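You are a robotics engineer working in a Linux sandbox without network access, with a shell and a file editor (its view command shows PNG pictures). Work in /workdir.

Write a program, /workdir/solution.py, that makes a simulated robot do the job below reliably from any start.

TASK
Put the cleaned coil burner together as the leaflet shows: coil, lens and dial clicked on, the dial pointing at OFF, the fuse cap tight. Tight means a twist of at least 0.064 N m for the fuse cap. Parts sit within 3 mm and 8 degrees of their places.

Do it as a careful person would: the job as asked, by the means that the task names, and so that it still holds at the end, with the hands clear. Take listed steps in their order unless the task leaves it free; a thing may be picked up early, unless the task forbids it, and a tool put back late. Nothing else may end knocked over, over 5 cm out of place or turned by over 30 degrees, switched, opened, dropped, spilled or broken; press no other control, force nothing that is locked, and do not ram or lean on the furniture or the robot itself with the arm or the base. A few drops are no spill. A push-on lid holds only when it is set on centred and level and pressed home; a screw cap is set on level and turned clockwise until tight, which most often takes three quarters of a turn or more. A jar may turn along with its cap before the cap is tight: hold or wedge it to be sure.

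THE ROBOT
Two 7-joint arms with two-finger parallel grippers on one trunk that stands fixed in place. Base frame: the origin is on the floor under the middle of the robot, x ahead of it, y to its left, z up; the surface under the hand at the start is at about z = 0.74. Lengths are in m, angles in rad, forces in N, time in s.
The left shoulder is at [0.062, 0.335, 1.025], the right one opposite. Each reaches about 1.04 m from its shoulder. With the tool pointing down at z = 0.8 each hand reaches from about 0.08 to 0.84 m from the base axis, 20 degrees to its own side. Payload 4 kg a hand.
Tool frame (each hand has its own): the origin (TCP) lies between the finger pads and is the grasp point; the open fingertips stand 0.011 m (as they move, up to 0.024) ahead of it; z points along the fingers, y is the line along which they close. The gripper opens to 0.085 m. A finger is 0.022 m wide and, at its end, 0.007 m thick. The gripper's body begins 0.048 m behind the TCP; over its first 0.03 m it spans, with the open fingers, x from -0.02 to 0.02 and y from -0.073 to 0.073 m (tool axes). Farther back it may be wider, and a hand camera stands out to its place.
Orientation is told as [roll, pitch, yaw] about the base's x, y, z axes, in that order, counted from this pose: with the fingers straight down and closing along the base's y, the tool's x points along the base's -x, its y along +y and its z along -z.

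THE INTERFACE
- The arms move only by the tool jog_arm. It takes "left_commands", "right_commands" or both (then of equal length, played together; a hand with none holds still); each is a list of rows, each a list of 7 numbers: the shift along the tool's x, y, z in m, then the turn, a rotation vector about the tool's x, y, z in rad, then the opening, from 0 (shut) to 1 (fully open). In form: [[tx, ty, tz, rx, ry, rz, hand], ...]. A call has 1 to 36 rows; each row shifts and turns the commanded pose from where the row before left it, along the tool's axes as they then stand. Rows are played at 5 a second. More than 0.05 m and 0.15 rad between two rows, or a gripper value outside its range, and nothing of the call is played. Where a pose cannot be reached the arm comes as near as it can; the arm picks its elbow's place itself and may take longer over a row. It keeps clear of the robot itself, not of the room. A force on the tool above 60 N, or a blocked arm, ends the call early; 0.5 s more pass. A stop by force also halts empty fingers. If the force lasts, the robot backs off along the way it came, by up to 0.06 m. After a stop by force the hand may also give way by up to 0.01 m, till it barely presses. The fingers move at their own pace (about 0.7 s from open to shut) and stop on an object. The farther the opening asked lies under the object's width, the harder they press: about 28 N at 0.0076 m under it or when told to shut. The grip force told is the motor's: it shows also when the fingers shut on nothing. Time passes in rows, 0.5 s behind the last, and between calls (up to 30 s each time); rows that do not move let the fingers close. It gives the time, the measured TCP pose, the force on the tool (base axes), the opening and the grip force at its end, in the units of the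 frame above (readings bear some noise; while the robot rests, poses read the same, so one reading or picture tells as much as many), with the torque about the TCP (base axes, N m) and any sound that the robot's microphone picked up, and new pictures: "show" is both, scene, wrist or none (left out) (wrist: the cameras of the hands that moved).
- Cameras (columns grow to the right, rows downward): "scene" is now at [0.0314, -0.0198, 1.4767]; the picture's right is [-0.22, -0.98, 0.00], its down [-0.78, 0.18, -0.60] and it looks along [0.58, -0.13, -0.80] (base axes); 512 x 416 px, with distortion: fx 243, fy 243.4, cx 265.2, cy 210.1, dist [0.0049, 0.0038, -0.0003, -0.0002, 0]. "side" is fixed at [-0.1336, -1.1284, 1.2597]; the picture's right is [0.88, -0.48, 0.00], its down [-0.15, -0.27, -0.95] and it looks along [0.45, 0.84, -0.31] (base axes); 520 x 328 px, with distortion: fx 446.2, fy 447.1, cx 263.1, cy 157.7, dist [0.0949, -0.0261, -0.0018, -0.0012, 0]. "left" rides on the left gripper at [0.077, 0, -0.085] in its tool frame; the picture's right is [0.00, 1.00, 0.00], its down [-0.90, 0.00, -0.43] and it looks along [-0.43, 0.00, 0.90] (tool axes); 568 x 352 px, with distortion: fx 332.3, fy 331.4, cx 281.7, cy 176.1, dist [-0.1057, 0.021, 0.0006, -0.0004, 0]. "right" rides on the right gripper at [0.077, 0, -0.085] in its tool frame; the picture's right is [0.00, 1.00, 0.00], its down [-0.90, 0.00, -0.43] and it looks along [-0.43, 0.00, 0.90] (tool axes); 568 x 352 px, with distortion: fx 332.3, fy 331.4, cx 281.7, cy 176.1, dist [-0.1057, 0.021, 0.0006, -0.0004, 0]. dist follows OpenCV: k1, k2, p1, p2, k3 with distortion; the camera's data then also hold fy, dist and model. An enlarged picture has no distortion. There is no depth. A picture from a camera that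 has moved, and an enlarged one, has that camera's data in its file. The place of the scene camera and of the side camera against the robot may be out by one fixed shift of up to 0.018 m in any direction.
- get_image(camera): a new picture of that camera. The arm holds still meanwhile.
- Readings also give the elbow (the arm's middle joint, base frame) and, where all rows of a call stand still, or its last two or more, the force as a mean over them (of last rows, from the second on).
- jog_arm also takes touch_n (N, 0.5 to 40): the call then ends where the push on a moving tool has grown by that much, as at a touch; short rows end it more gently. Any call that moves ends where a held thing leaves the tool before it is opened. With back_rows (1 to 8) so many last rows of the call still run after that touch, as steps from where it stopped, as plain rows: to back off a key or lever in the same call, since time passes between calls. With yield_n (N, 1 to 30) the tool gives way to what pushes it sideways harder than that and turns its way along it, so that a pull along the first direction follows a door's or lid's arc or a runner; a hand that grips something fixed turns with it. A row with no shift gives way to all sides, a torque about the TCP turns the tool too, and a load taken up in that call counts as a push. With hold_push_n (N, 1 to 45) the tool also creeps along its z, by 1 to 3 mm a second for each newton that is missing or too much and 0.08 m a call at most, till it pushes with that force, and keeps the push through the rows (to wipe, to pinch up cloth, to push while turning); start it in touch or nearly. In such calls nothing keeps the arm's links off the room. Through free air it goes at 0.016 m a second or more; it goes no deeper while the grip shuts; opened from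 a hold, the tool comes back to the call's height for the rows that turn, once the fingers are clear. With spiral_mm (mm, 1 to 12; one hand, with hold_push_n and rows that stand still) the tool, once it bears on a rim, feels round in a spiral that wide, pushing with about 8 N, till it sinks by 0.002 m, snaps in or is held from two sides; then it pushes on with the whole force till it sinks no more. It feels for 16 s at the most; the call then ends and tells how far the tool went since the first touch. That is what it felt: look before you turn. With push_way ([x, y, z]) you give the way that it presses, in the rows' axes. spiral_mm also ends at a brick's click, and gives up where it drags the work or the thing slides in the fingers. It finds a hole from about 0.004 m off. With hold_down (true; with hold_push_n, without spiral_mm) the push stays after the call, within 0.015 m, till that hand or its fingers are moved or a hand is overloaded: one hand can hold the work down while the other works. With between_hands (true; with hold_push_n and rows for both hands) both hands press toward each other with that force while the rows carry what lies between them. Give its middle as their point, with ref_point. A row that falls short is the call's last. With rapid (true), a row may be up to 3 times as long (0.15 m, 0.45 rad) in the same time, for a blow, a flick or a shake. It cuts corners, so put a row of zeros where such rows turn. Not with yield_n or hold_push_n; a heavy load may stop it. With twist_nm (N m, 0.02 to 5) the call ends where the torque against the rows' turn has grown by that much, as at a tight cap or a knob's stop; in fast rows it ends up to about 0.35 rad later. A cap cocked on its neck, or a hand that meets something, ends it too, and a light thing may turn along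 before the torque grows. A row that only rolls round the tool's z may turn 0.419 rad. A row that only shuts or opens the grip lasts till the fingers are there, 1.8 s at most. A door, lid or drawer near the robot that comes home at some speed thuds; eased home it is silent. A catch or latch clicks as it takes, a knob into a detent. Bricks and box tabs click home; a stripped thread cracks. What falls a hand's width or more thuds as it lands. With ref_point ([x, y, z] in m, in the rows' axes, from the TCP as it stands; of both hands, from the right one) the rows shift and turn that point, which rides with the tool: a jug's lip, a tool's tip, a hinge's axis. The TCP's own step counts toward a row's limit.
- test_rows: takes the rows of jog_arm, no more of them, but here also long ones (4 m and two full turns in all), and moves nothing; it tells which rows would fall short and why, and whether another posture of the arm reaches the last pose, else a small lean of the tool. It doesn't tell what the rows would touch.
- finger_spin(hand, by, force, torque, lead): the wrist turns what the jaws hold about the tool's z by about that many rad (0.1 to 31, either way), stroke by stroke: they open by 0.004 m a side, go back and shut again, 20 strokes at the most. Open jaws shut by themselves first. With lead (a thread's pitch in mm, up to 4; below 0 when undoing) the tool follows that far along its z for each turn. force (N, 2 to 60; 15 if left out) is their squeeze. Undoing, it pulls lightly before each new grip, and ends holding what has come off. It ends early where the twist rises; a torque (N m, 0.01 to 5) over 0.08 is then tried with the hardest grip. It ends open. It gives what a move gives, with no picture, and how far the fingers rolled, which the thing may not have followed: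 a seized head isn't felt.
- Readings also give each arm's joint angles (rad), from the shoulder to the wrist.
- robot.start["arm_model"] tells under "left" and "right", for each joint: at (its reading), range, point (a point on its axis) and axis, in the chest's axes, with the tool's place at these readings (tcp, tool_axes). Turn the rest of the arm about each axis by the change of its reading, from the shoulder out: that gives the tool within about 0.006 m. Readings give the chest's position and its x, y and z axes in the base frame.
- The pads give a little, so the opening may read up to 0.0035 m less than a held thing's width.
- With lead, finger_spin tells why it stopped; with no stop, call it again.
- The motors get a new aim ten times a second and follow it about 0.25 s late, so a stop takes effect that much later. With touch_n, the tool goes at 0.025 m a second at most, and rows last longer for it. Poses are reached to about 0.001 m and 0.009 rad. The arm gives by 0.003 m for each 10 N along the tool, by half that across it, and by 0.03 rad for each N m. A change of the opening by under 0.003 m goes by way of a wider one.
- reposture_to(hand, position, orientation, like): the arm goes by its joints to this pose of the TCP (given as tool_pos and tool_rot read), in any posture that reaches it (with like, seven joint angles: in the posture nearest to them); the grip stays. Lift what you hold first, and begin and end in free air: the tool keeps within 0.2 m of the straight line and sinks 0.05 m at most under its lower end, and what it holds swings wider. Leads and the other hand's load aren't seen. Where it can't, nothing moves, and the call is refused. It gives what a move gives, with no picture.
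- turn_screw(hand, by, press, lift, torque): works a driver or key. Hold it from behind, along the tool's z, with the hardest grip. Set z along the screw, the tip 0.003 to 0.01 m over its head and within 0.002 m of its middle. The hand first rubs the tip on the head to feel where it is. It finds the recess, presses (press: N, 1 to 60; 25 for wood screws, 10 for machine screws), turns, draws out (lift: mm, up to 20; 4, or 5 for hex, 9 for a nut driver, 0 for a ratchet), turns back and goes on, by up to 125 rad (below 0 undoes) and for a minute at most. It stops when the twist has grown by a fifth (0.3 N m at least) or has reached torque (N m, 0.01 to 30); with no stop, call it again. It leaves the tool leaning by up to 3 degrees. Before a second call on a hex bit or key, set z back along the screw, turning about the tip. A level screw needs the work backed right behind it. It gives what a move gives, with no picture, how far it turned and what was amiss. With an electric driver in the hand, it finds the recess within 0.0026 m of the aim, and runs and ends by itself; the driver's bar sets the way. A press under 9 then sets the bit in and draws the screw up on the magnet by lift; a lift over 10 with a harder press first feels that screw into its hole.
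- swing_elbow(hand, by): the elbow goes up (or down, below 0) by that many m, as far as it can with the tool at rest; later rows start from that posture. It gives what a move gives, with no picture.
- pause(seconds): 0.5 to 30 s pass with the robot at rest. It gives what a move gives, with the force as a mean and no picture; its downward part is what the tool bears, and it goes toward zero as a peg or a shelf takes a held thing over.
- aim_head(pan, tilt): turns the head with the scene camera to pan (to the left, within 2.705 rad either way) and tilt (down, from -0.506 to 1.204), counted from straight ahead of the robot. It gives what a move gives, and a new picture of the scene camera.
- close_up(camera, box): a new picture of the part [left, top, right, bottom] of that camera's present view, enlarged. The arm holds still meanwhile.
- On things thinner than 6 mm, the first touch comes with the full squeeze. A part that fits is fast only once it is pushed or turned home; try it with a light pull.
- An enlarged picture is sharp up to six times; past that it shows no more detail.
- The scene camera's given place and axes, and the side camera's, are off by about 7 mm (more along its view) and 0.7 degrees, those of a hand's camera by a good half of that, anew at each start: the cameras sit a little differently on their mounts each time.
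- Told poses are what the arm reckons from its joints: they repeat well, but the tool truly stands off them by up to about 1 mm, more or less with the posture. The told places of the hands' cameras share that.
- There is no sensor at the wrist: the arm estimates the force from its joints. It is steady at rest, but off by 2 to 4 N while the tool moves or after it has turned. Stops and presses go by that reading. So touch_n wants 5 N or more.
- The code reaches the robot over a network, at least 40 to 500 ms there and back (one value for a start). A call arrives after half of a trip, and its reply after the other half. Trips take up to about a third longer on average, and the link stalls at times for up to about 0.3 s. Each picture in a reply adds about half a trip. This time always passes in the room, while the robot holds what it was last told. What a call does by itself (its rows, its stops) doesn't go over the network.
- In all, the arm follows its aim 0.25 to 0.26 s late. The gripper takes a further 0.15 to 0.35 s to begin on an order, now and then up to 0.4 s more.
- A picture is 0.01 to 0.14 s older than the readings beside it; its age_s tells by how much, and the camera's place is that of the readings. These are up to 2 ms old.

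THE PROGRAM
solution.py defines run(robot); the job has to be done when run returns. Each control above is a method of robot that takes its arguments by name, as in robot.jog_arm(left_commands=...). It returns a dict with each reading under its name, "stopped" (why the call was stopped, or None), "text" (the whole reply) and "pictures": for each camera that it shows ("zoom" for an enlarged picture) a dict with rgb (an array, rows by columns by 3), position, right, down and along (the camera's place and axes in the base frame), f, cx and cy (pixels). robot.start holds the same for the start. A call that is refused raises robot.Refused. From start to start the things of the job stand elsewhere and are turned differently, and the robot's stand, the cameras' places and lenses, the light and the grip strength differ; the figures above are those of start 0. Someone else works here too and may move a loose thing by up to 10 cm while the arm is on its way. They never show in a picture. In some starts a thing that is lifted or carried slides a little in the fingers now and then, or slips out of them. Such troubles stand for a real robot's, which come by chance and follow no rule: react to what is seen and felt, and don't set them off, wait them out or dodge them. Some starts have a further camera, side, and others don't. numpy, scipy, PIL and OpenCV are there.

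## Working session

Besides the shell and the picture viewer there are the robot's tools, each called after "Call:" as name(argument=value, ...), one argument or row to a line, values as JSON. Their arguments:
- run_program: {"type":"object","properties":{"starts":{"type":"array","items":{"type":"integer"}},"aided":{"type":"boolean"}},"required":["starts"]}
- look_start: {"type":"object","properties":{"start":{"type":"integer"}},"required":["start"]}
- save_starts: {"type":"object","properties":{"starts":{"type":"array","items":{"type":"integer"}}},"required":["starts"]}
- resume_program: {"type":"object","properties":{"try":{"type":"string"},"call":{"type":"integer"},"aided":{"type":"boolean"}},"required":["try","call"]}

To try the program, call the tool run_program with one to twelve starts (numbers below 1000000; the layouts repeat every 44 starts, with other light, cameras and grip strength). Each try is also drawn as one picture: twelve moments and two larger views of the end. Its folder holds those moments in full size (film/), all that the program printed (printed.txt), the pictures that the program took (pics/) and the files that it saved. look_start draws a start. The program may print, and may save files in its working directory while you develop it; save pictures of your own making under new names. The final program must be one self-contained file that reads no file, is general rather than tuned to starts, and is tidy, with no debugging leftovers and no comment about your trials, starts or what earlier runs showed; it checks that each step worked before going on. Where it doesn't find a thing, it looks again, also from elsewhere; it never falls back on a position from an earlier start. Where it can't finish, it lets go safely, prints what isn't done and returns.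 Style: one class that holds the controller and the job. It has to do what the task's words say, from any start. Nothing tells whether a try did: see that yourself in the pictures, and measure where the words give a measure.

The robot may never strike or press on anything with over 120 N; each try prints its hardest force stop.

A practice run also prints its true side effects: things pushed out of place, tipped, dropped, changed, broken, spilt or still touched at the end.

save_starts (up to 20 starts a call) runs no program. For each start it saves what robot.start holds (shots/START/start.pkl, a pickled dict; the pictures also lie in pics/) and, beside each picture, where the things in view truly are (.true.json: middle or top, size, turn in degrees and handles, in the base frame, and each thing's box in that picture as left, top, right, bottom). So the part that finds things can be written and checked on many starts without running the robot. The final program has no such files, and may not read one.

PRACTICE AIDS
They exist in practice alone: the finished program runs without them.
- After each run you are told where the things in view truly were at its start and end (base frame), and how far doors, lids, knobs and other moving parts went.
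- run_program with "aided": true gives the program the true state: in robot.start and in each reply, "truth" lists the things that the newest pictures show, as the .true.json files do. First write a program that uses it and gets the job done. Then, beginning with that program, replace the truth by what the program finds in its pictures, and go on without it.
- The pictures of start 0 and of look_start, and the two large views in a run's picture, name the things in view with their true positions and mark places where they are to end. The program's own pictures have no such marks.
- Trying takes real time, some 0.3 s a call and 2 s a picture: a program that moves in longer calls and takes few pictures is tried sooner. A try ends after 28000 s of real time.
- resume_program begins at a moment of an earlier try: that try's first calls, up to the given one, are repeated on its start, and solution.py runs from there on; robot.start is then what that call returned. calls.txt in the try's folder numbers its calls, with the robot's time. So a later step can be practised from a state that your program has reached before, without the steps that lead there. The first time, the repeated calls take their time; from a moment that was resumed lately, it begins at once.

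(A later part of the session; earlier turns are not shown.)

```bash
cd /workdir && ls . src dev tools runs && wc -l src/* dev/* && cat src/a_geom.py src/b_parts.py
```

```text
.:
dev
pics
runs
shots
solution.py
src
start0
tools
v

dev:
base.py
e1.py
e2.py
e3.py
e4.py
spy.py

runs:
002_start0
003_start9
004_start9
005_start53
005_start9
005_start97
006_start9

src:
a_geom.py
b_parts.py
c_vision.py
d_robot.py

tools:
b1.py
b2.py
b3.py
b4.py
ba.py
burner.pkl
c_vision_old.py
f1.py
f2.py
fingers.pkl
lay.py
lg.py
m.py
mont.py
mounts.pkl
p1.py
p2.py
tri.py
  161 src/a_geom.py
  130 src/b_parts.py
  206 src/c_vision.py
  146 src/d_robot.py
   74 dev/base.py
   17 dev/e1.py
   23 dev/e2.py
   33 dev/e3.py
   46 dev/e4.py
   37 dev/spy.py
  873 total
"""Assembles the coil burner in the leaflet's order with a two-armed robot.

Everything is located by matching measured outline models to the cameras'
pictures. Poses are 4 x 4 matrices; shapes are written in mm, the rest in m.
"""
from types import SimpleNamespace

import cv2
import numpy as np
from scipy.spatial.transform import Rotation

MM = 0.001
DEG = np.pi / 180
X, Y, Z = np.eye(3)


# ---------------------------------------------------------------- geometry

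def unit(v):
    return v / (np.linalg.norm(v, axis=-1, keepdims=True) + 1e-12)


def dot(a, b):
    return np.sum(a * b, axis=-1)


def wrap(angle):
    return (angle + np.pi) % (2 * np.pi) - np.pi


def frame(rotation=np.eye(3), origin=(0, 0, 0)):
    pose = np.eye(4)
    pose[:3, :3], pose[:3, 3] = rotation, origin
    return pose


def shift(vector):
    return frame(origin=vector)


def turn(vector):
    return frame(Rotation.from_rotvec(vector).as_matrix())


def inverse(pose):
    return frame(pose[:3, :3].T, -pose[:3, :3].T @ pose[:3, 3])


def carry(pose, points):
    return np.asarray(points) @ pose[:3, :3].T + pose[:3, 3]


def nudged(pose, change):
    """The pose shifted by change[:3] and turned about its origin by change[3:]."""
    return frame(turn(change[3:])[:3, :3] @ pose[:3, :3], pose[:3, 3] + change[:3])


def change_between(start, end):
    spin = Rotation.from_matrix(end[:3, :3] @ start[:3, :3].T).as_rotvec()
    return np.r_[end[:3, 3] - start[:3, 3], spin]


def heading(pose):
    return np.arctan2(pose[1, 0], pose[0, 0])


def tilt(pose):
    return np.arccos(np.clip(pose[2, 2], -1, 1))


def levelled(pose):
    """The pose stood upright about its origin by the shortest turn."""
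    axis = unit(np.cross(pose[:3, 2], Z) + 1e-9 * X)
    return nudged(pose, np.r_[0, 0, 0, axis * tilt(pose)])


def bearing(angle):
    return np.stack([np.cos(angle), np.sin(angle), np.zeros_like(angle)], axis=-1)


def around(count):
    return np.arange(count) * 2 * np.pi / count


# ---------------------------------------------------------- outline models
#
# A model is an array of edge samples. Each holds its point, its direction
# (anticlockwise round its own face), the normals of its own and of the
# neighbouring face, the way the colour differs on its inside, the radius by
# which the edge is rounded, and whether it counts only as a silhouette.

ANY, BRIGHT, DARK, RED, COOL = 0 * X, X, -X, Y, -Z


def samples(point, along, face, neighbour, cue=ANY, rounding=0.0, silhouette=False):
    columns = [point * MM, along, face, neighbour, cue]
    columns = [np.broadcast_to(c, point.shape) for c in columns]
    extra = np.tile([rounding * MM, silhouette], (len(point), 1))
    return np.hstack(columns + [extra])


def circle(radius, centre, cue=ANY, hole=False):
    """The outer edge of a level face, or the edge of a hole in it."""
    out = bearing(around(int(24 + 1.5 * radius)))
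    along = np.cross(Z, out) * (-1 if hole else 1)
    return samples(np.add(centre, radius * out), along, Z, Z, cue)


def cylinder(radius, low, high, cue=ANY, rounding=0.0, at=(0, 0), foot=True):
    """The silhouette of an upright cylinder whose top edge is rounded."""
    base = np.array([*at, 0.0])
    out = bearing(around(48))
    edges = [samples(base + (radius - rounding) * out + (high - rounding) * Z,
                     np.cross(Z, out), Z, out, cue, rounding, True)]
    if foot:
        edges.append(samples(base + radius * out + low * Z, np.cross(out, Z), -Z, out, cue, 0, True))
    angle, half = around(40), np.pi / 40
    for z in np.linspace(low, high, 9)[1:-1]:
        edges.append(samples(base + radius * bearing(angle) + z * Z, Z,
                             bearing(angle - half), bearing(angle + half), cue, 0, True))
    return np.vstack(edges)


def line(start, end, face=Z, neighbour=None, cue=ANY, rounding=0.0, silhouette=False, pitch=3.0):
    span = np.subtract(end, start, dtype=float)
    count = max(3, int(np.linalg.norm(span) / pitch))
    points = start + np.linspace(0, 1, count + 2)[1:-1, None] * span
    return samples(points, unit(span), face, face if neighbour is None else neighbour,
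                   cue, rounding, silhouette)


def rectangle(x0, x1, y0, y1, z, cue=ANY, pitch=3.0):
    corners = [(x0, y0, z), (x1, y0, z), (x1, y1, z), (x0, y1, z)]
    return np.vstack([line(corners[i - 1], corners[i], cue=cue, pitch=pitch) for i in range(4)])


def block(x0, x1, y0, y1, low, high, cue=ANY, rounding=0.0, pitch=3.0):
    """The top and upright edges of a rounded block, where they are its silhouette."""
    r = rounding
    corners = np.array([(x0 + r, y0 + r, 0), (x1 - r, y0 + r, 0), (x1 - r, y1 - r, 0), (x0 + r, y1 - r, 0)])
    sides = [-X, -Y, X, Y]
    top = corners + (high - r) * Z
    edges = []
    for i in range(4):
        edges.append(line(top[i - 1], top[i], Z, sides[i], cue, r, True, pitch))
        edges.append(line(corners[i - 1] + low * Z, top[i - 1], sides[i - 1], sides[i], cue, r, True, pitch))
    return np.vstack(edges)


def tube(path, radius, cue=ANY):
    along = unit(np.gradient(path, axis=0))
    return np.vstack([samples(path, way * along, Z, -Z, cue, radius, True) for way in (1, -1)])


def placed(model, pose):
    moved = model.copy()
    moved[:, :12] = (model[:, :12].reshape(-1, 3) @ pose[:3, :3].T).reshape(-1, 12)
    moved[:, :3] += pose[:3, 3]
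    return moved


# ------------------------------------------------------ the things' shapes
#
# Each thing's origin lies in its underside, and its axes are the burner's when
# it is in place: x from the controls to the back, y to the left.

def lettering():
    """Straight strokes and round letters of LO, HI, OFF, HOT and FUSE."""
    strokes = [(-78.2, -71.6, -21.95, -20.4), (-78.2, -71.6, -26.15, -24.6), (-78.2, -71.6, -28.8, -27.2),
               (-78.25, -71.7, 29.3, 30.85), (-78.25, -77.1, 25.9, 30.85), (-99.55, -94.4, 0.2, 1.4),
               (-99.55, -94.4, -4.3, -3.1), (-95.4, -94.4, -2.4, 1.4), (-95.4, -94.4, -7.0, -3.1),
               (-96.55, -91.75, 59.95, 61.15), (-96.55, -91.75, 56.95, 58.1), (-92.7, -91.75, 47.0, 51.15),
               (-96.05, -92.05, -47.75, -46.75), (-92.8, -92.05, -49.7, -46.75),
               (-96.05, -92.05, -58.75, -57.85), (-92.75, -92.05, -60.9, -57.85), (-96.1, -95.35, -61.0, -57.85)]
    rounds = [(-75.0, 22.1, 3.4), (-97.0, 4.7, 2.65), (-94.15, 53.85, 2.45)]
    return np.vstack([rectangle(*stroke, 50.25, BRIGHT) for stroke in strokes]
                     + [circle(r, (x, y, 50.25), BRIGHT) for x, y, r in rounds])


def housing():
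    top = block(-104, 104, -80, 80, 40, 50.2, DARK, 4.9, pitch=5)
    return top[top[:, 5] == 0]


def spiral():
    turns = np.linspace(0.06, 1.98, 110)
    path = bearing(2 * np.pi * turns - np.pi / 2) * (33.85 + 9 * turns)[:, None] + 14.4 * Z
    return tube(path, 3.35, DARK)


def disc(radius, z, at=(0, 0), inner=0):
    """Points that cover a level disc or band."""
    radii = np.linspace(inner, radius, int((radius - inner) / 4) + 2)
    return np.vstack([r * bearing(around(int(1.6 * r) + 1)) + [*at, z] for r in radii]) * MM


def sheet(x0, x1, y0, y1, z):
    """Points that cover a level rectangle."""
    xs, ys = (np.linspace(a, b, int((b - a) / 4) + 2) for a, b in ((x0, x1), (y0, y1)))
    return np.array([(x, y, z) for x in xs for y in ys]) * MM


def thing(name, model, tints, top, **more):
    """tints: points that should show each tint; top: points on the upper side."""
    body = np.vstack([top, top * [1, 1, 0]])
    middle = (body.min(axis=0) + body.max(axis=0)) / 2
    traits = dict(sketch=np.vstack(model), turned=False, rolls=False, bore=None)
    return SimpleNamespace(name=name, model=np.vstack(model), tints=tints, body=body, middle=middle,
                           size=np.linalg.norm(body - middle, axis=1).max(), height=body[:, 2].max(),
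                           **{**traits, **more})


WELL, SHAFT, LAMP, HOLDER = (24, 0), (-77, 0), (-77, 54), (-77, -54)
PEDESTAL = circle(17.95, (*WELL, 48.2), BRIGHT)
BULB = circle(5.05, (*LAMP, 56.95), BRIGHT)
SHAFT_END = circle(3.0, (*SHAFT, 61.9), BRIGHT)
SOCKET = circle(3.7, (*HOLDER, 66.45), DARK)

BURNER = thing("burner", [housing(), lettering()], {"grey": sheet(-100, 100, -76, 76, 50)[::37]},
               np.vstack([sheet(-104, 104, -80, 80, 50), sheet(-104, 104, -80, 80, 25), disc(60, 56, WELL, 57),
                          disc(3, 63, SHAFT), disc(5, 59, LAMP), disc(7, 68, HOLDER)]),
               sketch=np.vstack([rectangle(-103, 103, -79, 79, 49, DARK, 6), PEDESTAL, BULB]), turned=True)
BOWL = thing("drip bowl",
             [circle(55.55, 18 * Z), circle(52.4, 18 * Z), circle(25, 19.1 * Z), circle(21, 19.1 * Z)],
             {"grey": disc(48, 18, inner=30)[::9]}, disc(55.5, 19, inner=21))
RING = thing("trim ring", [circle(70.1, 11 * Z), circle(60.9, 11 * Z)],
             {"grey": disc(67, 11, inner=64)[::5]}, disc(73, 11, inner=61))
COIL = thing("heating coil", [spiral(), rectangle(-9.8, 9.8, -14.8, 14.8, 17, BRIGHT, 1.2)],
             {"grey": np.vstack([spiral()[:110:4, :3], sheet(-6, 6, -8, 11, 17)])},
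             np.vstack([disc(53, 18, inner=33), sheet(-10, 10, -15, 15, 17)]), turned=True)
TRAY = thing("crumb tray",
             [rectangle(-34.65, 34.65, 10.2, 123.4, 8.2), rectangle(-32.55, 32.55, 12.55, 121.6, 8.2, pitch=6),
              block(-19.9, 19.9, -9.9, 9.9, 0, 23.8, ANY, 1.6, pitch=1.5)],
             {"grey": np.vstack([sheet(-28, 28, 18, 116, 8)[::13], sheet(-16, 16, -6, 6, 24)])},
             np.vstack([sheet(-35, 35, 10, 124, 9), sheet(-20, 20, -10, 10, 24)]), turned=True,
             sketch=np.vstack([rectangle(-34, 34, 11, 123, 8, pitch=4), rectangle(-19, 19, -9, 9, 23, DARK, 2.5)]))
DIAL = thing("heat dial",
             [cylinder(16, 0, 19.3, ANY, 0.9), circle(15.95, 18.8 * Z, BRIGHT),
              rectangle(-15.45, -1.95, -1.2, 1.2, 19.7, RED, 1)],
             {"grey": disc(12, 19, inner=6), "red": sheet(-12, -5, -0.1, 0.1, 19.7)}, disc(16, 19.5),
             turned=True, rolls=True)
LENS = thing("lamp lens", [cylinder(8.45, 0, 14.45, RED, 1.9)], {"red": disc(5, 12)}, disc(8.5, 14.5), rolls=True)
FUSE = thing("fuse",
             [cylinder(3.18, 26.6, 31.6, ANY, 0.35, foot=False), cylinder(2.9, 15, 26.6)[96:], circle(2.6, 32 * Z)],
             {"grey": disc(1.2, 32)}, disc(3.2, 32), rolls=True)
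STAND = thing("fuse stand", [circle(11.05, 14 * Z), circle(4.75, 14 * Z)], {}, disc(11, 14))
CAP = thing("fuse cap", [cylinder(11.6, 0, 26.9, COOL, 2.3)], {"blue": disc(8, 25)}, disc(11.6, 27), rolls=True)


# -------------------------------------------------------------- the gripper

FULL_OPENING = 0.085
DOWNWARD = frame(np.diag([-1.0, 1.0, -1.0]))
CAMERA_MOUNT = frame(Rotation.from_matrix([[0.0015, -0.9027, -0.4303], [1, 0.0013, 0.0007],
                                           [0, -0.4303, 0.9027]]).as_matrix(), (0.0768, 0, -0.0845))


def tip_reach(opening):
    """How far the fingertips stand ahead of the TCP; they swing on 57 mm links."""
    return np.sqrt(0.057 ** 2 - (opening / 2 - 0.0059) ** 2) - 0.0327


def finger_model(opening):
    edges = [((11, 6.55, -3.65), (11, 0.5, -3.65), DARK, 0.6), ((6, 0, 0), (-6, 0, 0), DARK, 1),
             ((-11, 0, -6), (-11, 0, -35), DARK, 1.5), ((11, 6.55, -36), (11, 6.55, -6), ANY, 1.5),
             ((11, 1.5, -36), (11, 1.5, -6), ANY, 1.5), ((11, 2, -37.55), (11, 6.5, -37.55), ANY, 0.5),
             ((7, 10.5, -6.6), (7, 8.3, -6.6), DARK, 0.5), ((7, 13.45, -30), (7, 13.45, -20), DARK, 1)]
    fingers = []
    for side in (1, -1):
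        lines = [line(*np.multiply([a, b], [1, side, 1])[::side], unit(X - Z), None, cue, pitch=pitch)
                 for a, b, cue, pitch in edges]
        fingers.append(placed(np.vstack(lines), shift([0, side * (opening / 2 + 0.08 * MM), tip_reach(opening)])))
    return np.vstack(fingers)


def finger_boxes(opening):
    """Pads, their backings and the knuckles, as opposite corners in the tool frame."""
    one = np.array([[(-11, 0, -38), (11, 6.6, 0)], [(-7, 0, -38), (7, 13.5, -6.6)],
                    [(-14, 3, -60), (14, 30, -37)]]) * MM + [0, opening / 2, tip_reach(opening)]
    return np.sort(np.concatenate([one, one * [1, -1, 1]]), axis=1)


def hand_pose(point, yaw, pitch=0.0):
    """The tool over a point; its camera looks along yaw, and more level as pitch falls."""
    return shift(point) @ turn(Z * yaw) @ turn(Y * pitch) @ DOWNWARD


def hand_yaw(pose):
    return np.arctan2(-pose[0, 1], pose[1, 1])
```

```bash
cd /workdir && cat src/c_vision.py src/d_robot.py
```

```text
# ------------------------------------------------------------------ vision

def make_view(picture, pose, blockers=()):
    """An undistorted picture, its camera's pose, and (pose, boxes) that hide things."""
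    rgb = np.asarray(picture["rgb"], np.float32)
    mix = np.array([[1 / 3, 1 / 3, 1 / 3], [0.8, -0.8, 0], [0.4, 0.4, -0.8]], np.float32)
    return SimpleNamespace(rgb=rgb, tones=cv2.GaussianBlur(rgb @ mix.T, (0, 0), 0.9), pose=pose,
                           f=picture["f"], centre=np.array([picture["cx"], picture["cy"]]),
                           blockers=list(blockers))


def project(view, points):
    local = carry(inverse(view.pose), points)
    depth = np.maximum(local[..., 2], 0.005)
    return view.centre + view.f * local[..., :2] / depth[..., None], depth


def sample(image, pixels, border=cv2.BORDER_REPLICATE):
    pixels = np.clip(pixels, -9, 9999).astype(np.float32)
    return cv2.remap(image, pixels[..., 0], pixels[..., 1], cv2.INTER_LINEAR, borderMode=border)


def in_frame(view, pixels):
    return np.all((pixels > 3) & (pixels < np.array(view.rgb.shape[1::-1]) - 4), axis=-1)


def in_sight(view, points):
    seen = in_frame(view, project(view, points)[0])
    for pose, boxes in view.blockers:
        eye = carry(inverse(pose), view.pose[:3, 3])
        rays = carry(inverse(pose), points) - eye + 1e-12
        crossings = (boxes[:, :, None] - eye) / rays
        enter, leave = crossings.min(axis=1).max(axis=-1), crossings.max(axis=1).min(axis=-1)
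        seen &= ~np.any((enter < leave) & (enter < 0.98) & (leave > 0), axis=0)
    return seen


def outline(model, pose, eye):
    """The edge samples seen from eye: points, directions, outward normals, cues, rows."""
    to_eye = unit(carry(inverse(pose), eye) - model[:, :3])
    own, other = dot(model[:, 6:9], to_eye) > 0, dot(model[:, 9:12], to_eye) > 0
    rim = own != other
    rows = np.flatnonzero(rim | (own & (model[:, 16] == 0)))
    seen = model[rows]
    out = unit(np.cross(seen[:, 3:6], to_eye[rows])) * np.where(own[rows], 1, -1)[:, None]
    bulge = np.where(rim[rows, None], out, unit(seen[:, 6:9] + seen[:, 9:12]))
    rotation = pose[:3, :3].T
    return SimpleNamespace(point=carry(pose, seen[:, :3] + seen[:, 15:16] * bulge),
                           along=seen[:, 3:6] @ rotation, out=out @ rotation,
                           cue=seen[:, 12:15], rows=rows)


def edge_strength(slope, cue):
    """How strong a colour slope is, counting only slopes that agree with the cue."""
    size = np.linalg.norm(slope, axis=-1)
    agreeing = np.clip(-3 * dot(slope, cue), 0, size)
    return np.where(np.any(cue != 0, axis=-1), agreeing, size)


def match_edges(model, pose, view, reach):
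    """Finds the picture's edge within reach of each visible sample of the model."""
    edges = outline(model, pose, view.pose[:3, 3])
    pixel, depth = project(view, edges.point)
    keep = in_sight(view, edges.point)
    if not keep.any():
        return None
    point, pixel, scale = edges.point[keep], pixel[keep], view.f / depth[keep]
    tangent = unit(project(view, point + 1e-5 * edges.along[keep])[0] - pixel)
    normal = tangent[:, ::-1] * [1, -1]
    normal *= np.sign(dot(normal, project(view, point + 1e-5 * edges.out[keep])[0] - pixel))[:, None]
    span = max(3, int(reach * np.median(scale)))
    steps = np.arange(-span - 2, span + 3)
    track = pixel[:, None] + steps[:, None] * normal[:, None]
    profile = sum(sample(view.tones, track + k * tangent[:, None]) for k in (-1.5, 0, 1.5)) / 3
    strength = edge_strength((profile[:, 2:] - profile[:, :-2]) / 2, edges.cue[keep, None])
    before, here, after = strength[:, :-2], strength[:, 1:-1], strength[:, 2:]
    steps = steps[2:-2]
    peaks = (here >= before) & (here > after) & (here > 1.2) & in_frame(view, track[:, 2:-2])
    merit = peaks * np.sqrt(np.minimum(here, 25)) * np.exp(-0.7 * (steps / span) ** 2)
    best = np.arange(len(point)), merit.argmax(axis=1)
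    curve = np.minimum(before[best] - 2 * here[best] + after[best], -1e-6)
    offset = steps[best[1]] + np.clip(0.5 * (before[best] - after[best]) / curve, -1, 1)
    return SimpleNamespace(
        view=view, point=point, pixel=pixel, normal=normal, scale=scale, offset=offset,
        weight=peaks[best] * np.minimum(here[best] / 4, 1), rows=edges.rows[keep])


def fit(model, pose, views, slack, reach=3 * MM, anchor=None):
    """Lays the model (or one model for each picture) onto the pictures' edges.

    slack tells how far each of the six freedoms is expected to stray from the
    anchor pose. Returns the pose and the share of the outline that matches.
    """
    anchor = pose if anchor is None else anchor
    stiffness = np.diag(1 / np.square(slack))
    pairs = list(zip(model if isinstance(model, list) else [model] * len(views), views))
    share = 0.0
    for width in np.r_[np.repeat(np.geomspace(reach, 0.5 * MM, 4), 2), 0.5 * MM]:
        matches = [m for m in (match_edges(shape, pose, view, width) for shape, view in pairs) if m]
        if sum(len(m.point) for m in matches) < 12:
            return pose, 0.0
        slopes = []
        for m in matches:
            pull = np.c_[m.normal, -dot(m.normal, m.pixel - m.view.centre) / m.view.f]
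            pull = pull @ m.view.pose[:3, :3].T * m.scale[:, None]
            slopes.append(np.hstack([pull, np.cross(m.point - pose[:3, 3], pull)]))
        slope = np.vstack(slopes)
        offset, weight, scale = (np.concatenate([getattr(m, key) for m in matches])
                                 for key in ("offset", "weight", "scale"))
        spread = np.maximum(0.6, 0.3 * width * scale)
        strayed, change = change_between(anchor, pose), np.zeros(6)
        for softness in (3, 2, 1, 1, 1):
            misfit = (offset - slope @ change) / (softness * spread)
            trust = 0.25 * weight / (spread * (1 + misfit ** 2)) ** 2
            weighted = slope.T * trust
            change = np.linalg.solve(weighted @ slope + stiffness, weighted @ offset - stiffness @ strayed)
        pose = nudged(pose, change)
        close = np.abs(offset - slope @ change) < np.maximum(1.0, 0.3 * MM * scale)
        share = float(np.mean(close * np.minimum(2 * weight, 1)))
    return pose, share


def tint_level(rgb, tint):
    """From 0 to 1, how clearly colours are red, blue, or greyer than wood."""
    red, green, blue = np.moveaxis(np.log(rgb + 15), -1, 0)
    level = {"red": (red - green - 0.35) / 0.25, "blue": (blue - red - 0.05) / 0.3,
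             "grey": (0.45 - np.abs(red - blue - 0.12)) / 0.2}[tint]
    return np.clip(level, 0, 1)


def tint_match(part, pose, view):
    """How well the part's least matching tint is seen where it belongs."""
    levels = [1.0]
    for tint, points in part.tints.items():
        points = carry(pose, points)
        pixels = project(view, points[in_sight(view, points)])[0]
        levels.append(tint_level(sample(view.rgb, pixels[None]), tint).mean() if len(pixels) else 0.0)
    return float(min(levels))


def onto_level(eye, points, level):
    rays = points - eye
    return (eye + rays * (level - eye[2]) / rays[..., 2:])[..., :2]


def evidence_maps(view, corner, level, cell, count, tints):
    """Maps of edges (by cue and direction) and of tints, as seen on a level plane."""
    steps = np.arange(count) * cell
    grid = np.stack([*np.meshgrid(corner[0] + steps, corner[1] + steps), np.full((count, count), level)], -1)
    pixels, depth = project(view, grid)
    blur = max(0.3, 0.45 * cell * view.f / np.median(depth))
    tones = sample(cv2.GaussianBlur(view.tones, (0, 0), blur), pixels)
    rgb = sample(cv2.GaussianBlur(view.rgb, (0, 0), blur), pixels)
    seen = in_frame(view, pixels).astype(np.float32)
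    dx, dy = (cv2.Sobel(tones, -1, *order, scale=1 / 8) for order in ((1, 0), (0, 1)))
    steep = np.sqrt(dot(dx, dx) + dot(dy, dy)) + 1e-3
    maps = {tint: seen * tint_level(rgb, tint) for tint in tints}

    def evidence(key):
        if key not in maps:
            angle = key[0] * np.pi / 8
            slope = dx * np.float32(np.cos(angle)) + dy * np.float32(np.sin(angle))
            aligned = (edge_strength(slope, np.float32(key[1:])) / steep) ** 8
            maps[key] = cv2.dilate(seen * aligned * steep ** 2 / (steep ** 2 + 16), np.ones((3, 3)))
        return maps[key]
    return evidence


def search(model, tints, view, guesses, radius, cell):
    """Slides the model, posed as each guess, within radius; returns (score, pose), best first."""
    eye = view.pose[:3, 3]
    outlines = [outline(model, guess, eye) for guess in guesses]
    level = np.mean([edges.point[:, 2].mean() for edges in outlines])
    flat = onto_level(eye, np.vstack([edges.point for edges in outlines]), level)
    reach = int(radius / cell) + 1
    corner = flat.min(axis=0) - (reach + 2) * cell
    span = int(np.ptp(flat, axis=0).max() / cell) + 6
    evidence = evidence_maps(view, corner, level, cell, span + 2 * reach + 1, tints)

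    def votes(points, keys):
        cells = np.round((onto_level(eye, points, level) - corner) / cell).astype(int) - reach
        chosen = np.unique(np.linspace(0, len(cells) - 1, 120).astype(int))
        total = np.zeros((2 * reach + 1, 2 * reach + 1), np.float32)
        for i in chosen:
            u, v = np.clip(cells[i], 0, span)
            total += evidence(keys[i])[v:v + len(total), u:u + len(total)]
        return total / len(chosen)

    found = []
    for guess, edges in zip(guesses, outlines):
        here = onto_level(eye, edges.point, level)
        normal = (onto_level(eye, edges.point + 1e-5 * edges.along, level) - here)[:, ::-1] * [1, -1]
        normal *= np.sign(dot(normal, onto_level(eye, edges.point + 1e-5 * edges.out, level) - here))[:, None]
        direction = np.round(np.arctan2(normal[:, 1], normal[:, 0]) * 8 / np.pi) % 16
        score = votes(edges.point, list(map(tuple, np.c_[direction, edges.cue])))
        for tint, points in tints.items():
            score *= 0.4 + 0.6 * votes(carry(guess, points), [tint] * len(points))
        score = cv2.GaussianBlur(score, (0, 0), 0.6)
        stretch = (edges.point[:, 2].mean() - eye[2]) / (level - eye[2])
        for _ in range(2):
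            _, best, _, at = cv2.minMaxLoc(score)
            found.append((best, shift([*(np.array(at) - reach) * cell * stretch, 0]) @ guess))
            cv2.circle(score, at, 12, 0, -1)
    return sorted(found, key=lambda item: -item[0])


# ------------------------------------------------------------ the controller

HANDS = ("left", "right")
SHOULDER = {"left": np.array([0.062, 0.335, 1.025]), "right": np.array([0.062, -0.335, 1.025])}
HANDEDNESS = {"left": -1, "right": 1}
WRIST_LENGTH = 0.31
ARM_REACH = 0.728
TABLE_HEIGHT = 0.74
BOARD_THICKNESS = 0.01

LEVEL = np.array([5 * MM, 5 * MM, 5 * MM, 0.002, 0.002, 0.1])
FREE = np.array([5 * MM, 5 * MM, 5 * MM, 0.2, 0.2, 0.2])


class BurnerAssembly:
    """Moves the arms, looks, and fits the burner's parts one after the other."""

    def __init__(self, robot):
        self.robot = robot
        self.reading = robot.start
        self.cameras = dict(robot.start["pictures"])
        self.aim = {hand: self.tool(hand) for hand in HANDS}
        self.jaw = {hand: self.opening(hand) for hand in HANDS}
        self.mount = {hand: CAMERA_MOUNT for hand in HANDS}
        self.reading_gaps = {hand: [] for hand in HANDS}
        self.scene_error = np.zeros(3)

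    # -- readings and motion

    def tool(self, hand):
        rotation = Rotation.from_euler("xyz", self.reading[hand + "_tool_rot"]).as_matrix()
        return frame(rotation, self.reading[hand + "_tool_pos"]) @ DOWNWARD

    def opening(self, hand):
        return self.reading[hand + "_opening"]

    def act(self, control, **arguments):
        self.reading = getattr(self.robot, control)(**arguments)
        return self.reading

    def play(self, hand, rows, **options):
        """Plays rows of shifts and turns with the present grip; False if they were cut short."""
        grip = float(np.clip(self.jaw[hand] / FULL_OPENING, 0, 1))
        for first in range(0, len(rows), 36):
            batch = rows[first:first + 36]
            reply = self.act("jog_arm", **{hand + "_commands": [[*map(float, row), grip] for row in batch]},
                             **options)
            for row in batch:
                self.aim[hand] = self.aim[hand] @ shift(row[:3]) @ turn(row[3:])
            cut_short = bool(reply["stopped"]) or "out of reach" in reply["text"]
            if cut_short or "hold_push_n" in options:
                self.aim[hand] = self.tool(hand)
            if cut_short:
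                return False
        return True

    @staticmethod
    def arm_bearing(hand, pose):
        wrist = pose[:3, 3] - WRIST_LENGTH * pose[:3, 2] - SHOULDER[hand]
        return np.arctan2(wrist[1], wrist[0])

    def rows_to(self, hand, goal, step):
        """Rows along a straight line; the hand turns the way its last joint allows."""
        start = self.aim[hand]
        spin = wrap(hand_yaw(goal) - hand_yaw(start))
        swing = wrap(self.arm_bearing(hand, goal) - self.arm_bearing(hand, start))
        last_joint = HANDEDNESS[hand] * self.reading[hand + "_joint angles"][6] + spin - swing
        if abs(last_joint) > np.pi and abs(spin - swing) > 0.15:
            spin -= 2 * np.pi * np.sign(last_joint)
        lean = change_between(start, turn(-Z * spin) @ goal)[3:]
        travel = goal[:3, 3] - start[:3, 3]
        count = int(max(np.linalg.norm(travel) / step, (abs(spin) + np.linalg.norm(lean)) / 0.14)) + 1
        poses = [frame((turn(Z * spin * t) @ turn(lean * t) @ start)[:3, :3], start[:3, 3] + travel * t)
                 for t in np.linspace(0, 1, count + 1)]
        return [change_between(np.eye(4), inverse(a) @ b) for a, b in zip(poses, poses[1:])]

    def move(self, hand, goal, step=0.03, settle=0, **options):
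        return self.play(hand, self.rows_to(hand, goal, step) + [np.zeros(6)] * settle, **options)

    def set_jaw(self, hand, opening):
        self.jaw[hand] = opening
        self.play(hand, [np.zeros(6)])

    def park(self, hand):
        """Brings an empty, lifted hand to its side of the table, with the elbow up."""
        side = HANDEDNESS[hand]
        self.act("reposture_to", hand=hand, position=[0.36, -0.38 * side, 1.08], orientation=[0, 0, -1.2 * side],
                 like=[-0.15, 0.1, 0, 1.7, 0, 1.3, 2.1])
        self.aim[hand] = self.tool(hand)

    # -- pictures

    def photograph(self, camera, points, margin=0.0):
        """An enlarged picture that holds the points, with a margin (m) round them."""
        lens = self.cameras[camera]
        pose = self.tool(camera) @ self.mount[camera] if camera in HANDS else self.camera_pose(camera, lens)
        local = carry(inverse(pose), np.atleast_2d(points))
        depth = np.maximum(local[:, 2:], 0.02)
        slopes = np.clip(np.vstack([local[:, :2] - margin, local[:, :2] + margin]) / np.vstack([depth, depth]), -1.2, 1.2)
        squared = dot(slopes, slopes)[:, None]
        bend = 1 + lens["dist"][0] * squared + lens["dist"][1] * squared ** 2
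        size = np.array(lens["rgb"].shape[1::-1])
        pixels = np.clip([lens["cx"], lens["cy"]] + lens["f"] * slopes * bend, 0, size)
        half = size / 2 * np.clip((np.ptp(pixels, axis=0) / size).max(), 1 / 6, 1)
        middle = np.clip((pixels.min(axis=0) + pixels.max(axis=0)) / 2, half, size - half)
        reply = self.robot.close_up(camera=camera, box=[*map(float, middle - half), *map(float, middle + half)])
        picture = reply["pictures"]["zoom"]
        view = make_view(picture, self.camera_pose(camera, picture))
        if camera in HANDS:
            view.tool = view.pose @ inverse(self.mount[camera])
            view.blockers.append((view.tool, finger_boxes(self.opening(camera) + 3 * MM)))
        return view

    def camera_pose(self, camera, picture):
        """The told pose of a picture's camera, corrected by what is known of its errors."""
        axes = np.column_stack([picture["right"], picture["down"], picture["along"]])
        told = frame(Rotation.from_matrix(axes).as_matrix(), picture["position"])
        if camera not in HANDS:
            return shift(-self.scene_error) @ told
        tool = told @ inverse(CAMERA_MOUNT)
        gaps = self.reading_gaps[camera]
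        gaps.append(self.tool(camera)[:3, 3] - tool[:3, 3])
        return shift(np.median(gaps[-15:], axis=0)) @ tool @ self.mount[camera]

    def look_at(self, hand, point, distance, yaw, pitch=0.0):
        pose = hand_pose(point, yaw, pitch)
        return self.move(hand, pose @ shift(-carry(CAMERA_MOUNT, [0, -0.1 * distance, distance])), settle=3)

    def calibrate(self, hand):
        """Finds where the hand's camera truly sits from the fingers in its pictures."""
        models, views = [], []
        for opening in (0.03, FULL_OPENING):
            self.set_jaw(hand, opening)
            model = finger_model(self.opening(hand))
            for half in np.split(model, 2 if opening == FULL_OPENING else 1):
                view = self.photograph(hand, carry(self.tool(hand), half[:, :3]), 0.01)
                view.pose, view.blockers = CAMERA_MOUNT, []
                models.append(half)
                views.append(view)
        guesses = [shift(CAMERA_MOUNT[:3, 2] * depth) for depth in np.linspace(-0.018, 0.018, 13)]
        starts = search(models[0], {}, views[0], guesses, 0.012, 0.4 * MM)[:4]
        slack = np.array([0.01, 0.01, 0.01, 0.007, 0.007, 0.007])
        pose, share = max((fit(models, start, views, slack, 2 * MM) for _, start in starts), key=lambda f: f[1])
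        self.mount[hand] = inverse(pose) @ CAMERA_MOUNT
        return share
```

```bash
cd /workdir && cat dev/spy.py dev/e4.py tools/mont.py
```

```text
# ---- development logging
import pickle, builtins, traceback, sys, time, os
np.set_printoptions(precision=4,suppress=True,linewidth=200)
def trace(*a):
    with open('trace.txt','a') as f: builtins.print(*a,file=f)
def ps(T): return f"[{T[0,3]*1000:.1f} {T[1,3]*1000:.1f} {T[2,3]*1000:.1f} h{heading(T)/DEG:.1f} t{tilt(T)/DEG:.1f}]"
TRUTH={}; STATE=SimpleNamespace(n=0,k=0)
class Spy:
    def __init__(s,r): s.r=r; s.start=r.start; s.Refused=r.Refused; s.see(r.start); os.makedirs('views',exist_ok=True)
    def see(s,r):
        for t in r.get('truth') or []:
            o=TRUTH.get(t['name']); TRUTH[t['name']]=t
            if o and (np.abs(np.subtract(o['centre'],t['centre'])).max()>.0011 or abs(o.get('tilt',0)-t.get('tilt',0))>1 or abs(o.get('yaw',0)-t.get('yaw',0))>1): trace('      TRUTH',t['name'],t['centre'],t.get('yaw'),t.get('tilt'),t.get('foot_top_z'))
    def __getattr__(s,name):
        def f(**kw):
            who='<'.join(x.name for x in traceback.extract_stack()[::-1][1:8] if x.name not in('act','play','move','run','job','f','<module>','<lambda>','<listcomp>','<genexpr>','main','assemble','w'))[:40]
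            try: r=getattr(s.r,name)(**kw)
            except s.r.Refused as e: trace('REFUSED',name,str(kw)[:200],e); raise
            STATE.n+=1; s.see(r)
            h=kw.get('hand') or next((h for h in HANDS if h+'_commands' in kw),None) or getattr(s.__dict__.get('last'),'h',None)
            if 'clock' in r and h:
                s.last=SimpleNamespace(h=h)
                extra=[l for l in r['text'].split('\n') if not l.startswith(('left_','right_','chest','head','clock','left joints','right joints'))]
                o={k:v for k,v in kw.items() if 'commands' not in k and k not in('hand','position','orientation','like')}
                trace(STATE.n,who,f"t{r['clock']}",h[0],np.round(np.array(r[h+'_tool_pos'])*1000,1).tolist(),r[h+'_tool_rot'],'F',r[h+'_wrist_force'],'Mz',r[h+'_ft_torque'][2],'o',r[h+'_opening'],r[h+'_grasp_force'],'q',np.round(r[h+'_joint angles'],1)[[2,3,5,6]].tolist(),o or '',r['stopped'] or '',extra or '')
            else: trace(STATE.n,who,name,kw.get('camera',''))
            return r
        return f
_mv=make_view; VIEWS=[]
def make_view(picture,pose,blockers=()):
    v=_mv(picture,pose,blockers); v.n=STATE.n; cv2.imwrite(f'views/{v.n}.png',np.asarray(picture['rgb'])[:,:,::-1]); return v
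_fit=fit; FITS=[]
def fit(model,pose,views,slack,reach=3*MM,anchor=None):
    r=_fit(model,pose,views,slack,reach,anchor)
    with open('fits.pkl','ab') as f: pickle.dump(dict(model=[np.float32(m) for m in model] if isinstance(model,list) else np.float32(model),pose=pose,slack=slack,reach=reach,anchor=anchor,out=r,views=[{k:x for k,x in vars(v).items() if k not in('rgb','tones')} for v in views]),f)
    return r
def tpose(part):
    t=TRUTH[{'burner':'coil burner'}.get(part.name,part.name)]; T=turn(Z*(t['yaw']+90)*DEG*part.turned); return shift([*t['centre'][:2],t['foot_top_z'][0]])@T@shift(-part.middle*[1,1,0]*(part is TRAY))
def run(robot):
    a=BurnerAssembly(Spy(robot)); B={}
    for h in HANDS:
        a.park(h); trace('cal',a.calibrate(h),change_between(CAMERA_MOUNT,a.mount[h])*1000)
    full=np.vstack([BURNER.model,PEDESTAL,BULB,SHAFT_END,SOCKET])
    def burner(h,yaw):
        T=tpose(BURNER); a.look_at(h,carry(T,[-.02,0,.05]),.27,yaw)
        v=[a.photograph(h,carry(T,BURNER.model[:,:3]),.01),a.photograph(h,carry(T,lettering()[:,:3]),.01)]
        B[h],s=fit(full,T,v,LEVEL,2*MM); trace('burner',ps(B[h]),s)
    def up(h,z):
        T=a.aim[h].copy(); T[2,3]=z; a.move(h,T,.02)
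    def pick(h,part,at,tip,width,gy,gap=.012):
        T=tpose(part); G=hand_pose([at[0]*MM,at[1]*MM,tip*MM+tip_reach(width*MM)],gy)
        a.jaw[h]=width*MM+gap; a.move(h,shift(Z*.09)@T@G,settle=3)
        v=a.photograph(h,carry(T,part.body),.008); T,s=fit(part.model,T,[v],LEVEL); trace(part.name,ps(T),s,tint_match(part,T,v))
        a.move(h,shift(Z*.025)@T@G); a.move(h,T@G,.005,touch_n=8); a.set_jaw(h,0); I=inverse(a.tool(h))@T; up(h,.87); a.play(h,[np.zeros(6)]*3)
        v=a.photograph(h,carry(a.tool(h)@I,part.body),.006); T2,s=fit(part.model,v.tool@I,[v],FREE*.3,2*MM); I2=inverse(v.tool)@T2
        trace('  inhand',change_between(I,I2)*1000,s); return I
    def show(h,I,part):
        o='left' if h=='right' else 'right'; sg=HANDEDNESS[h]; back=a.aim[h].copy(); ob=a.aim[o].copy()
        up(h,.95); a.move(h,hand_pose([.36,-.05*sg,1.0],0,0)@turn(X*sg*1.0)@turn(Z*sg*1.2),settle=2)
        a.move(o,hand_pose([.36,.12*sg,.98],-sg*1.57,-.9),settle=2); a.photograph(o,carry(a.tool(h)@I,part.body),.006); a.move(o,ob)
        a.move(h,shift(Z*.08)@back); a.move(h,back)
    def place(h,I,part,xy,z0,z1,force=0):
        G=lambda z:B[h]@shift(np.array([*xy,z])*MM)@inverse(I)
        a.move(h,G(85)); a.move(h,G(z0+3),.01,settle=3); trace('  err',change_between(G(z0+3),a.tool(h))*1000)
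        a.photograph(h,carry(a.tool(h)@I,part.body),.02)
        rel=lambda:trace('  part at',ps(inverse(B[h])@a.tool(h)@I))
        a.move(h,G(z1),.002,touch_n=7); rel()
        if force:
            for f in force: a.play(h,[np.zeros(6)]*10,hold_push_n=f); rel()
        a.photograph(h,carry(a.tool(h)@I,part.body),.02)
        a.set_jaw(h,a.opening(h)+.008); up(h,.90); a.photograph(h,carry(B[h],BURNER.body),0)
        t=TRUTH[part.name]; trace('  END',t['centre'],t['foot_top_z'],t['tilt'],t['yaw'])
    h='left'; burner(h,1.2)
    I=pick(h,BOWL,(0,0),7,50,1.57); place(h,I,BOWL,WELL,60,20)
    I=pick(h,RING,(0,67),2,12,3.14); place(h,I,RING,WELL,58,46)
    up(h,1.0); a.park(h)
    h='right'; burner(h,-1.2)
    I=pick(h,COIL,(0,0),5,20,-1.57); show(h,I,COIL); place(h,I,COIL,WELL,60,46,(12,20,30))
    I=pick(h,DIAL,(0,0),5,32,0); show(h,I,DIAL); place(h,I,DIAL,SHAFT,63,47,(12,20,30))
    I=pick(h,LENS,(0,0),3,17,-.3); show(h,I,LENS); place(h,I,LENS,LAMP,59,47,(12,20,30))
    I=pick(h,FUSE,(0,0),22,6.3,-.3); place(h,I,FUSE,HOLDER,68,38)
    I=pick(h,CAP,(0,0),10,23,-.3); show(h,I,CAP); place(h,I,CAP,HOLDER,82,50)
import sys, cv2, numpy as np
def mont(ims, cols, out=None, scale=1.0, labels=None):
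    ims=[cv2.imread(i) if isinstance(i,str) else i for i in ims]
    if scale!=1: ims=[cv2.resize(i,None,fx=scale,fy=scale,interpolation=cv2.INTER_CUBIC if scale>1 else cv2.INTER_AREA) for i in ims]
    h=max(i.shape[0] for i in ims); w=max(i.shape[1] for i in ims)
    rows=(len(ims)+cols-1)//cols
    M=np.zeros((rows*h,cols*w,3),np.uint8)
    for k,i in enumerate(ims):
        if i.ndim==2: i=cv2.cvtColor(i,cv2.COLOR_GRAY2BGR)
        y,x=(k//cols)*h,(k%cols)*w
        M[y:y+i.shape[0],x:x+i.shape[1]]=i
        if labels: cv2.putText(M,str(labels[k]),(x+3,y+14),0,0.5,(0,255,0),1)
    if out: cv2.imwrite(out,M)
    return M
if __name__=='__main__':
    out=sys.argv[1]; cols=int(sys.argv[2]); sc=float(sys.argv[3])
    fs=sys.argv[4:]
    mont(fs,cols,out,sc,['/'.join(f.split('/')[-3:]).replace('pics/','').replace('.png','') for f in fs])
```

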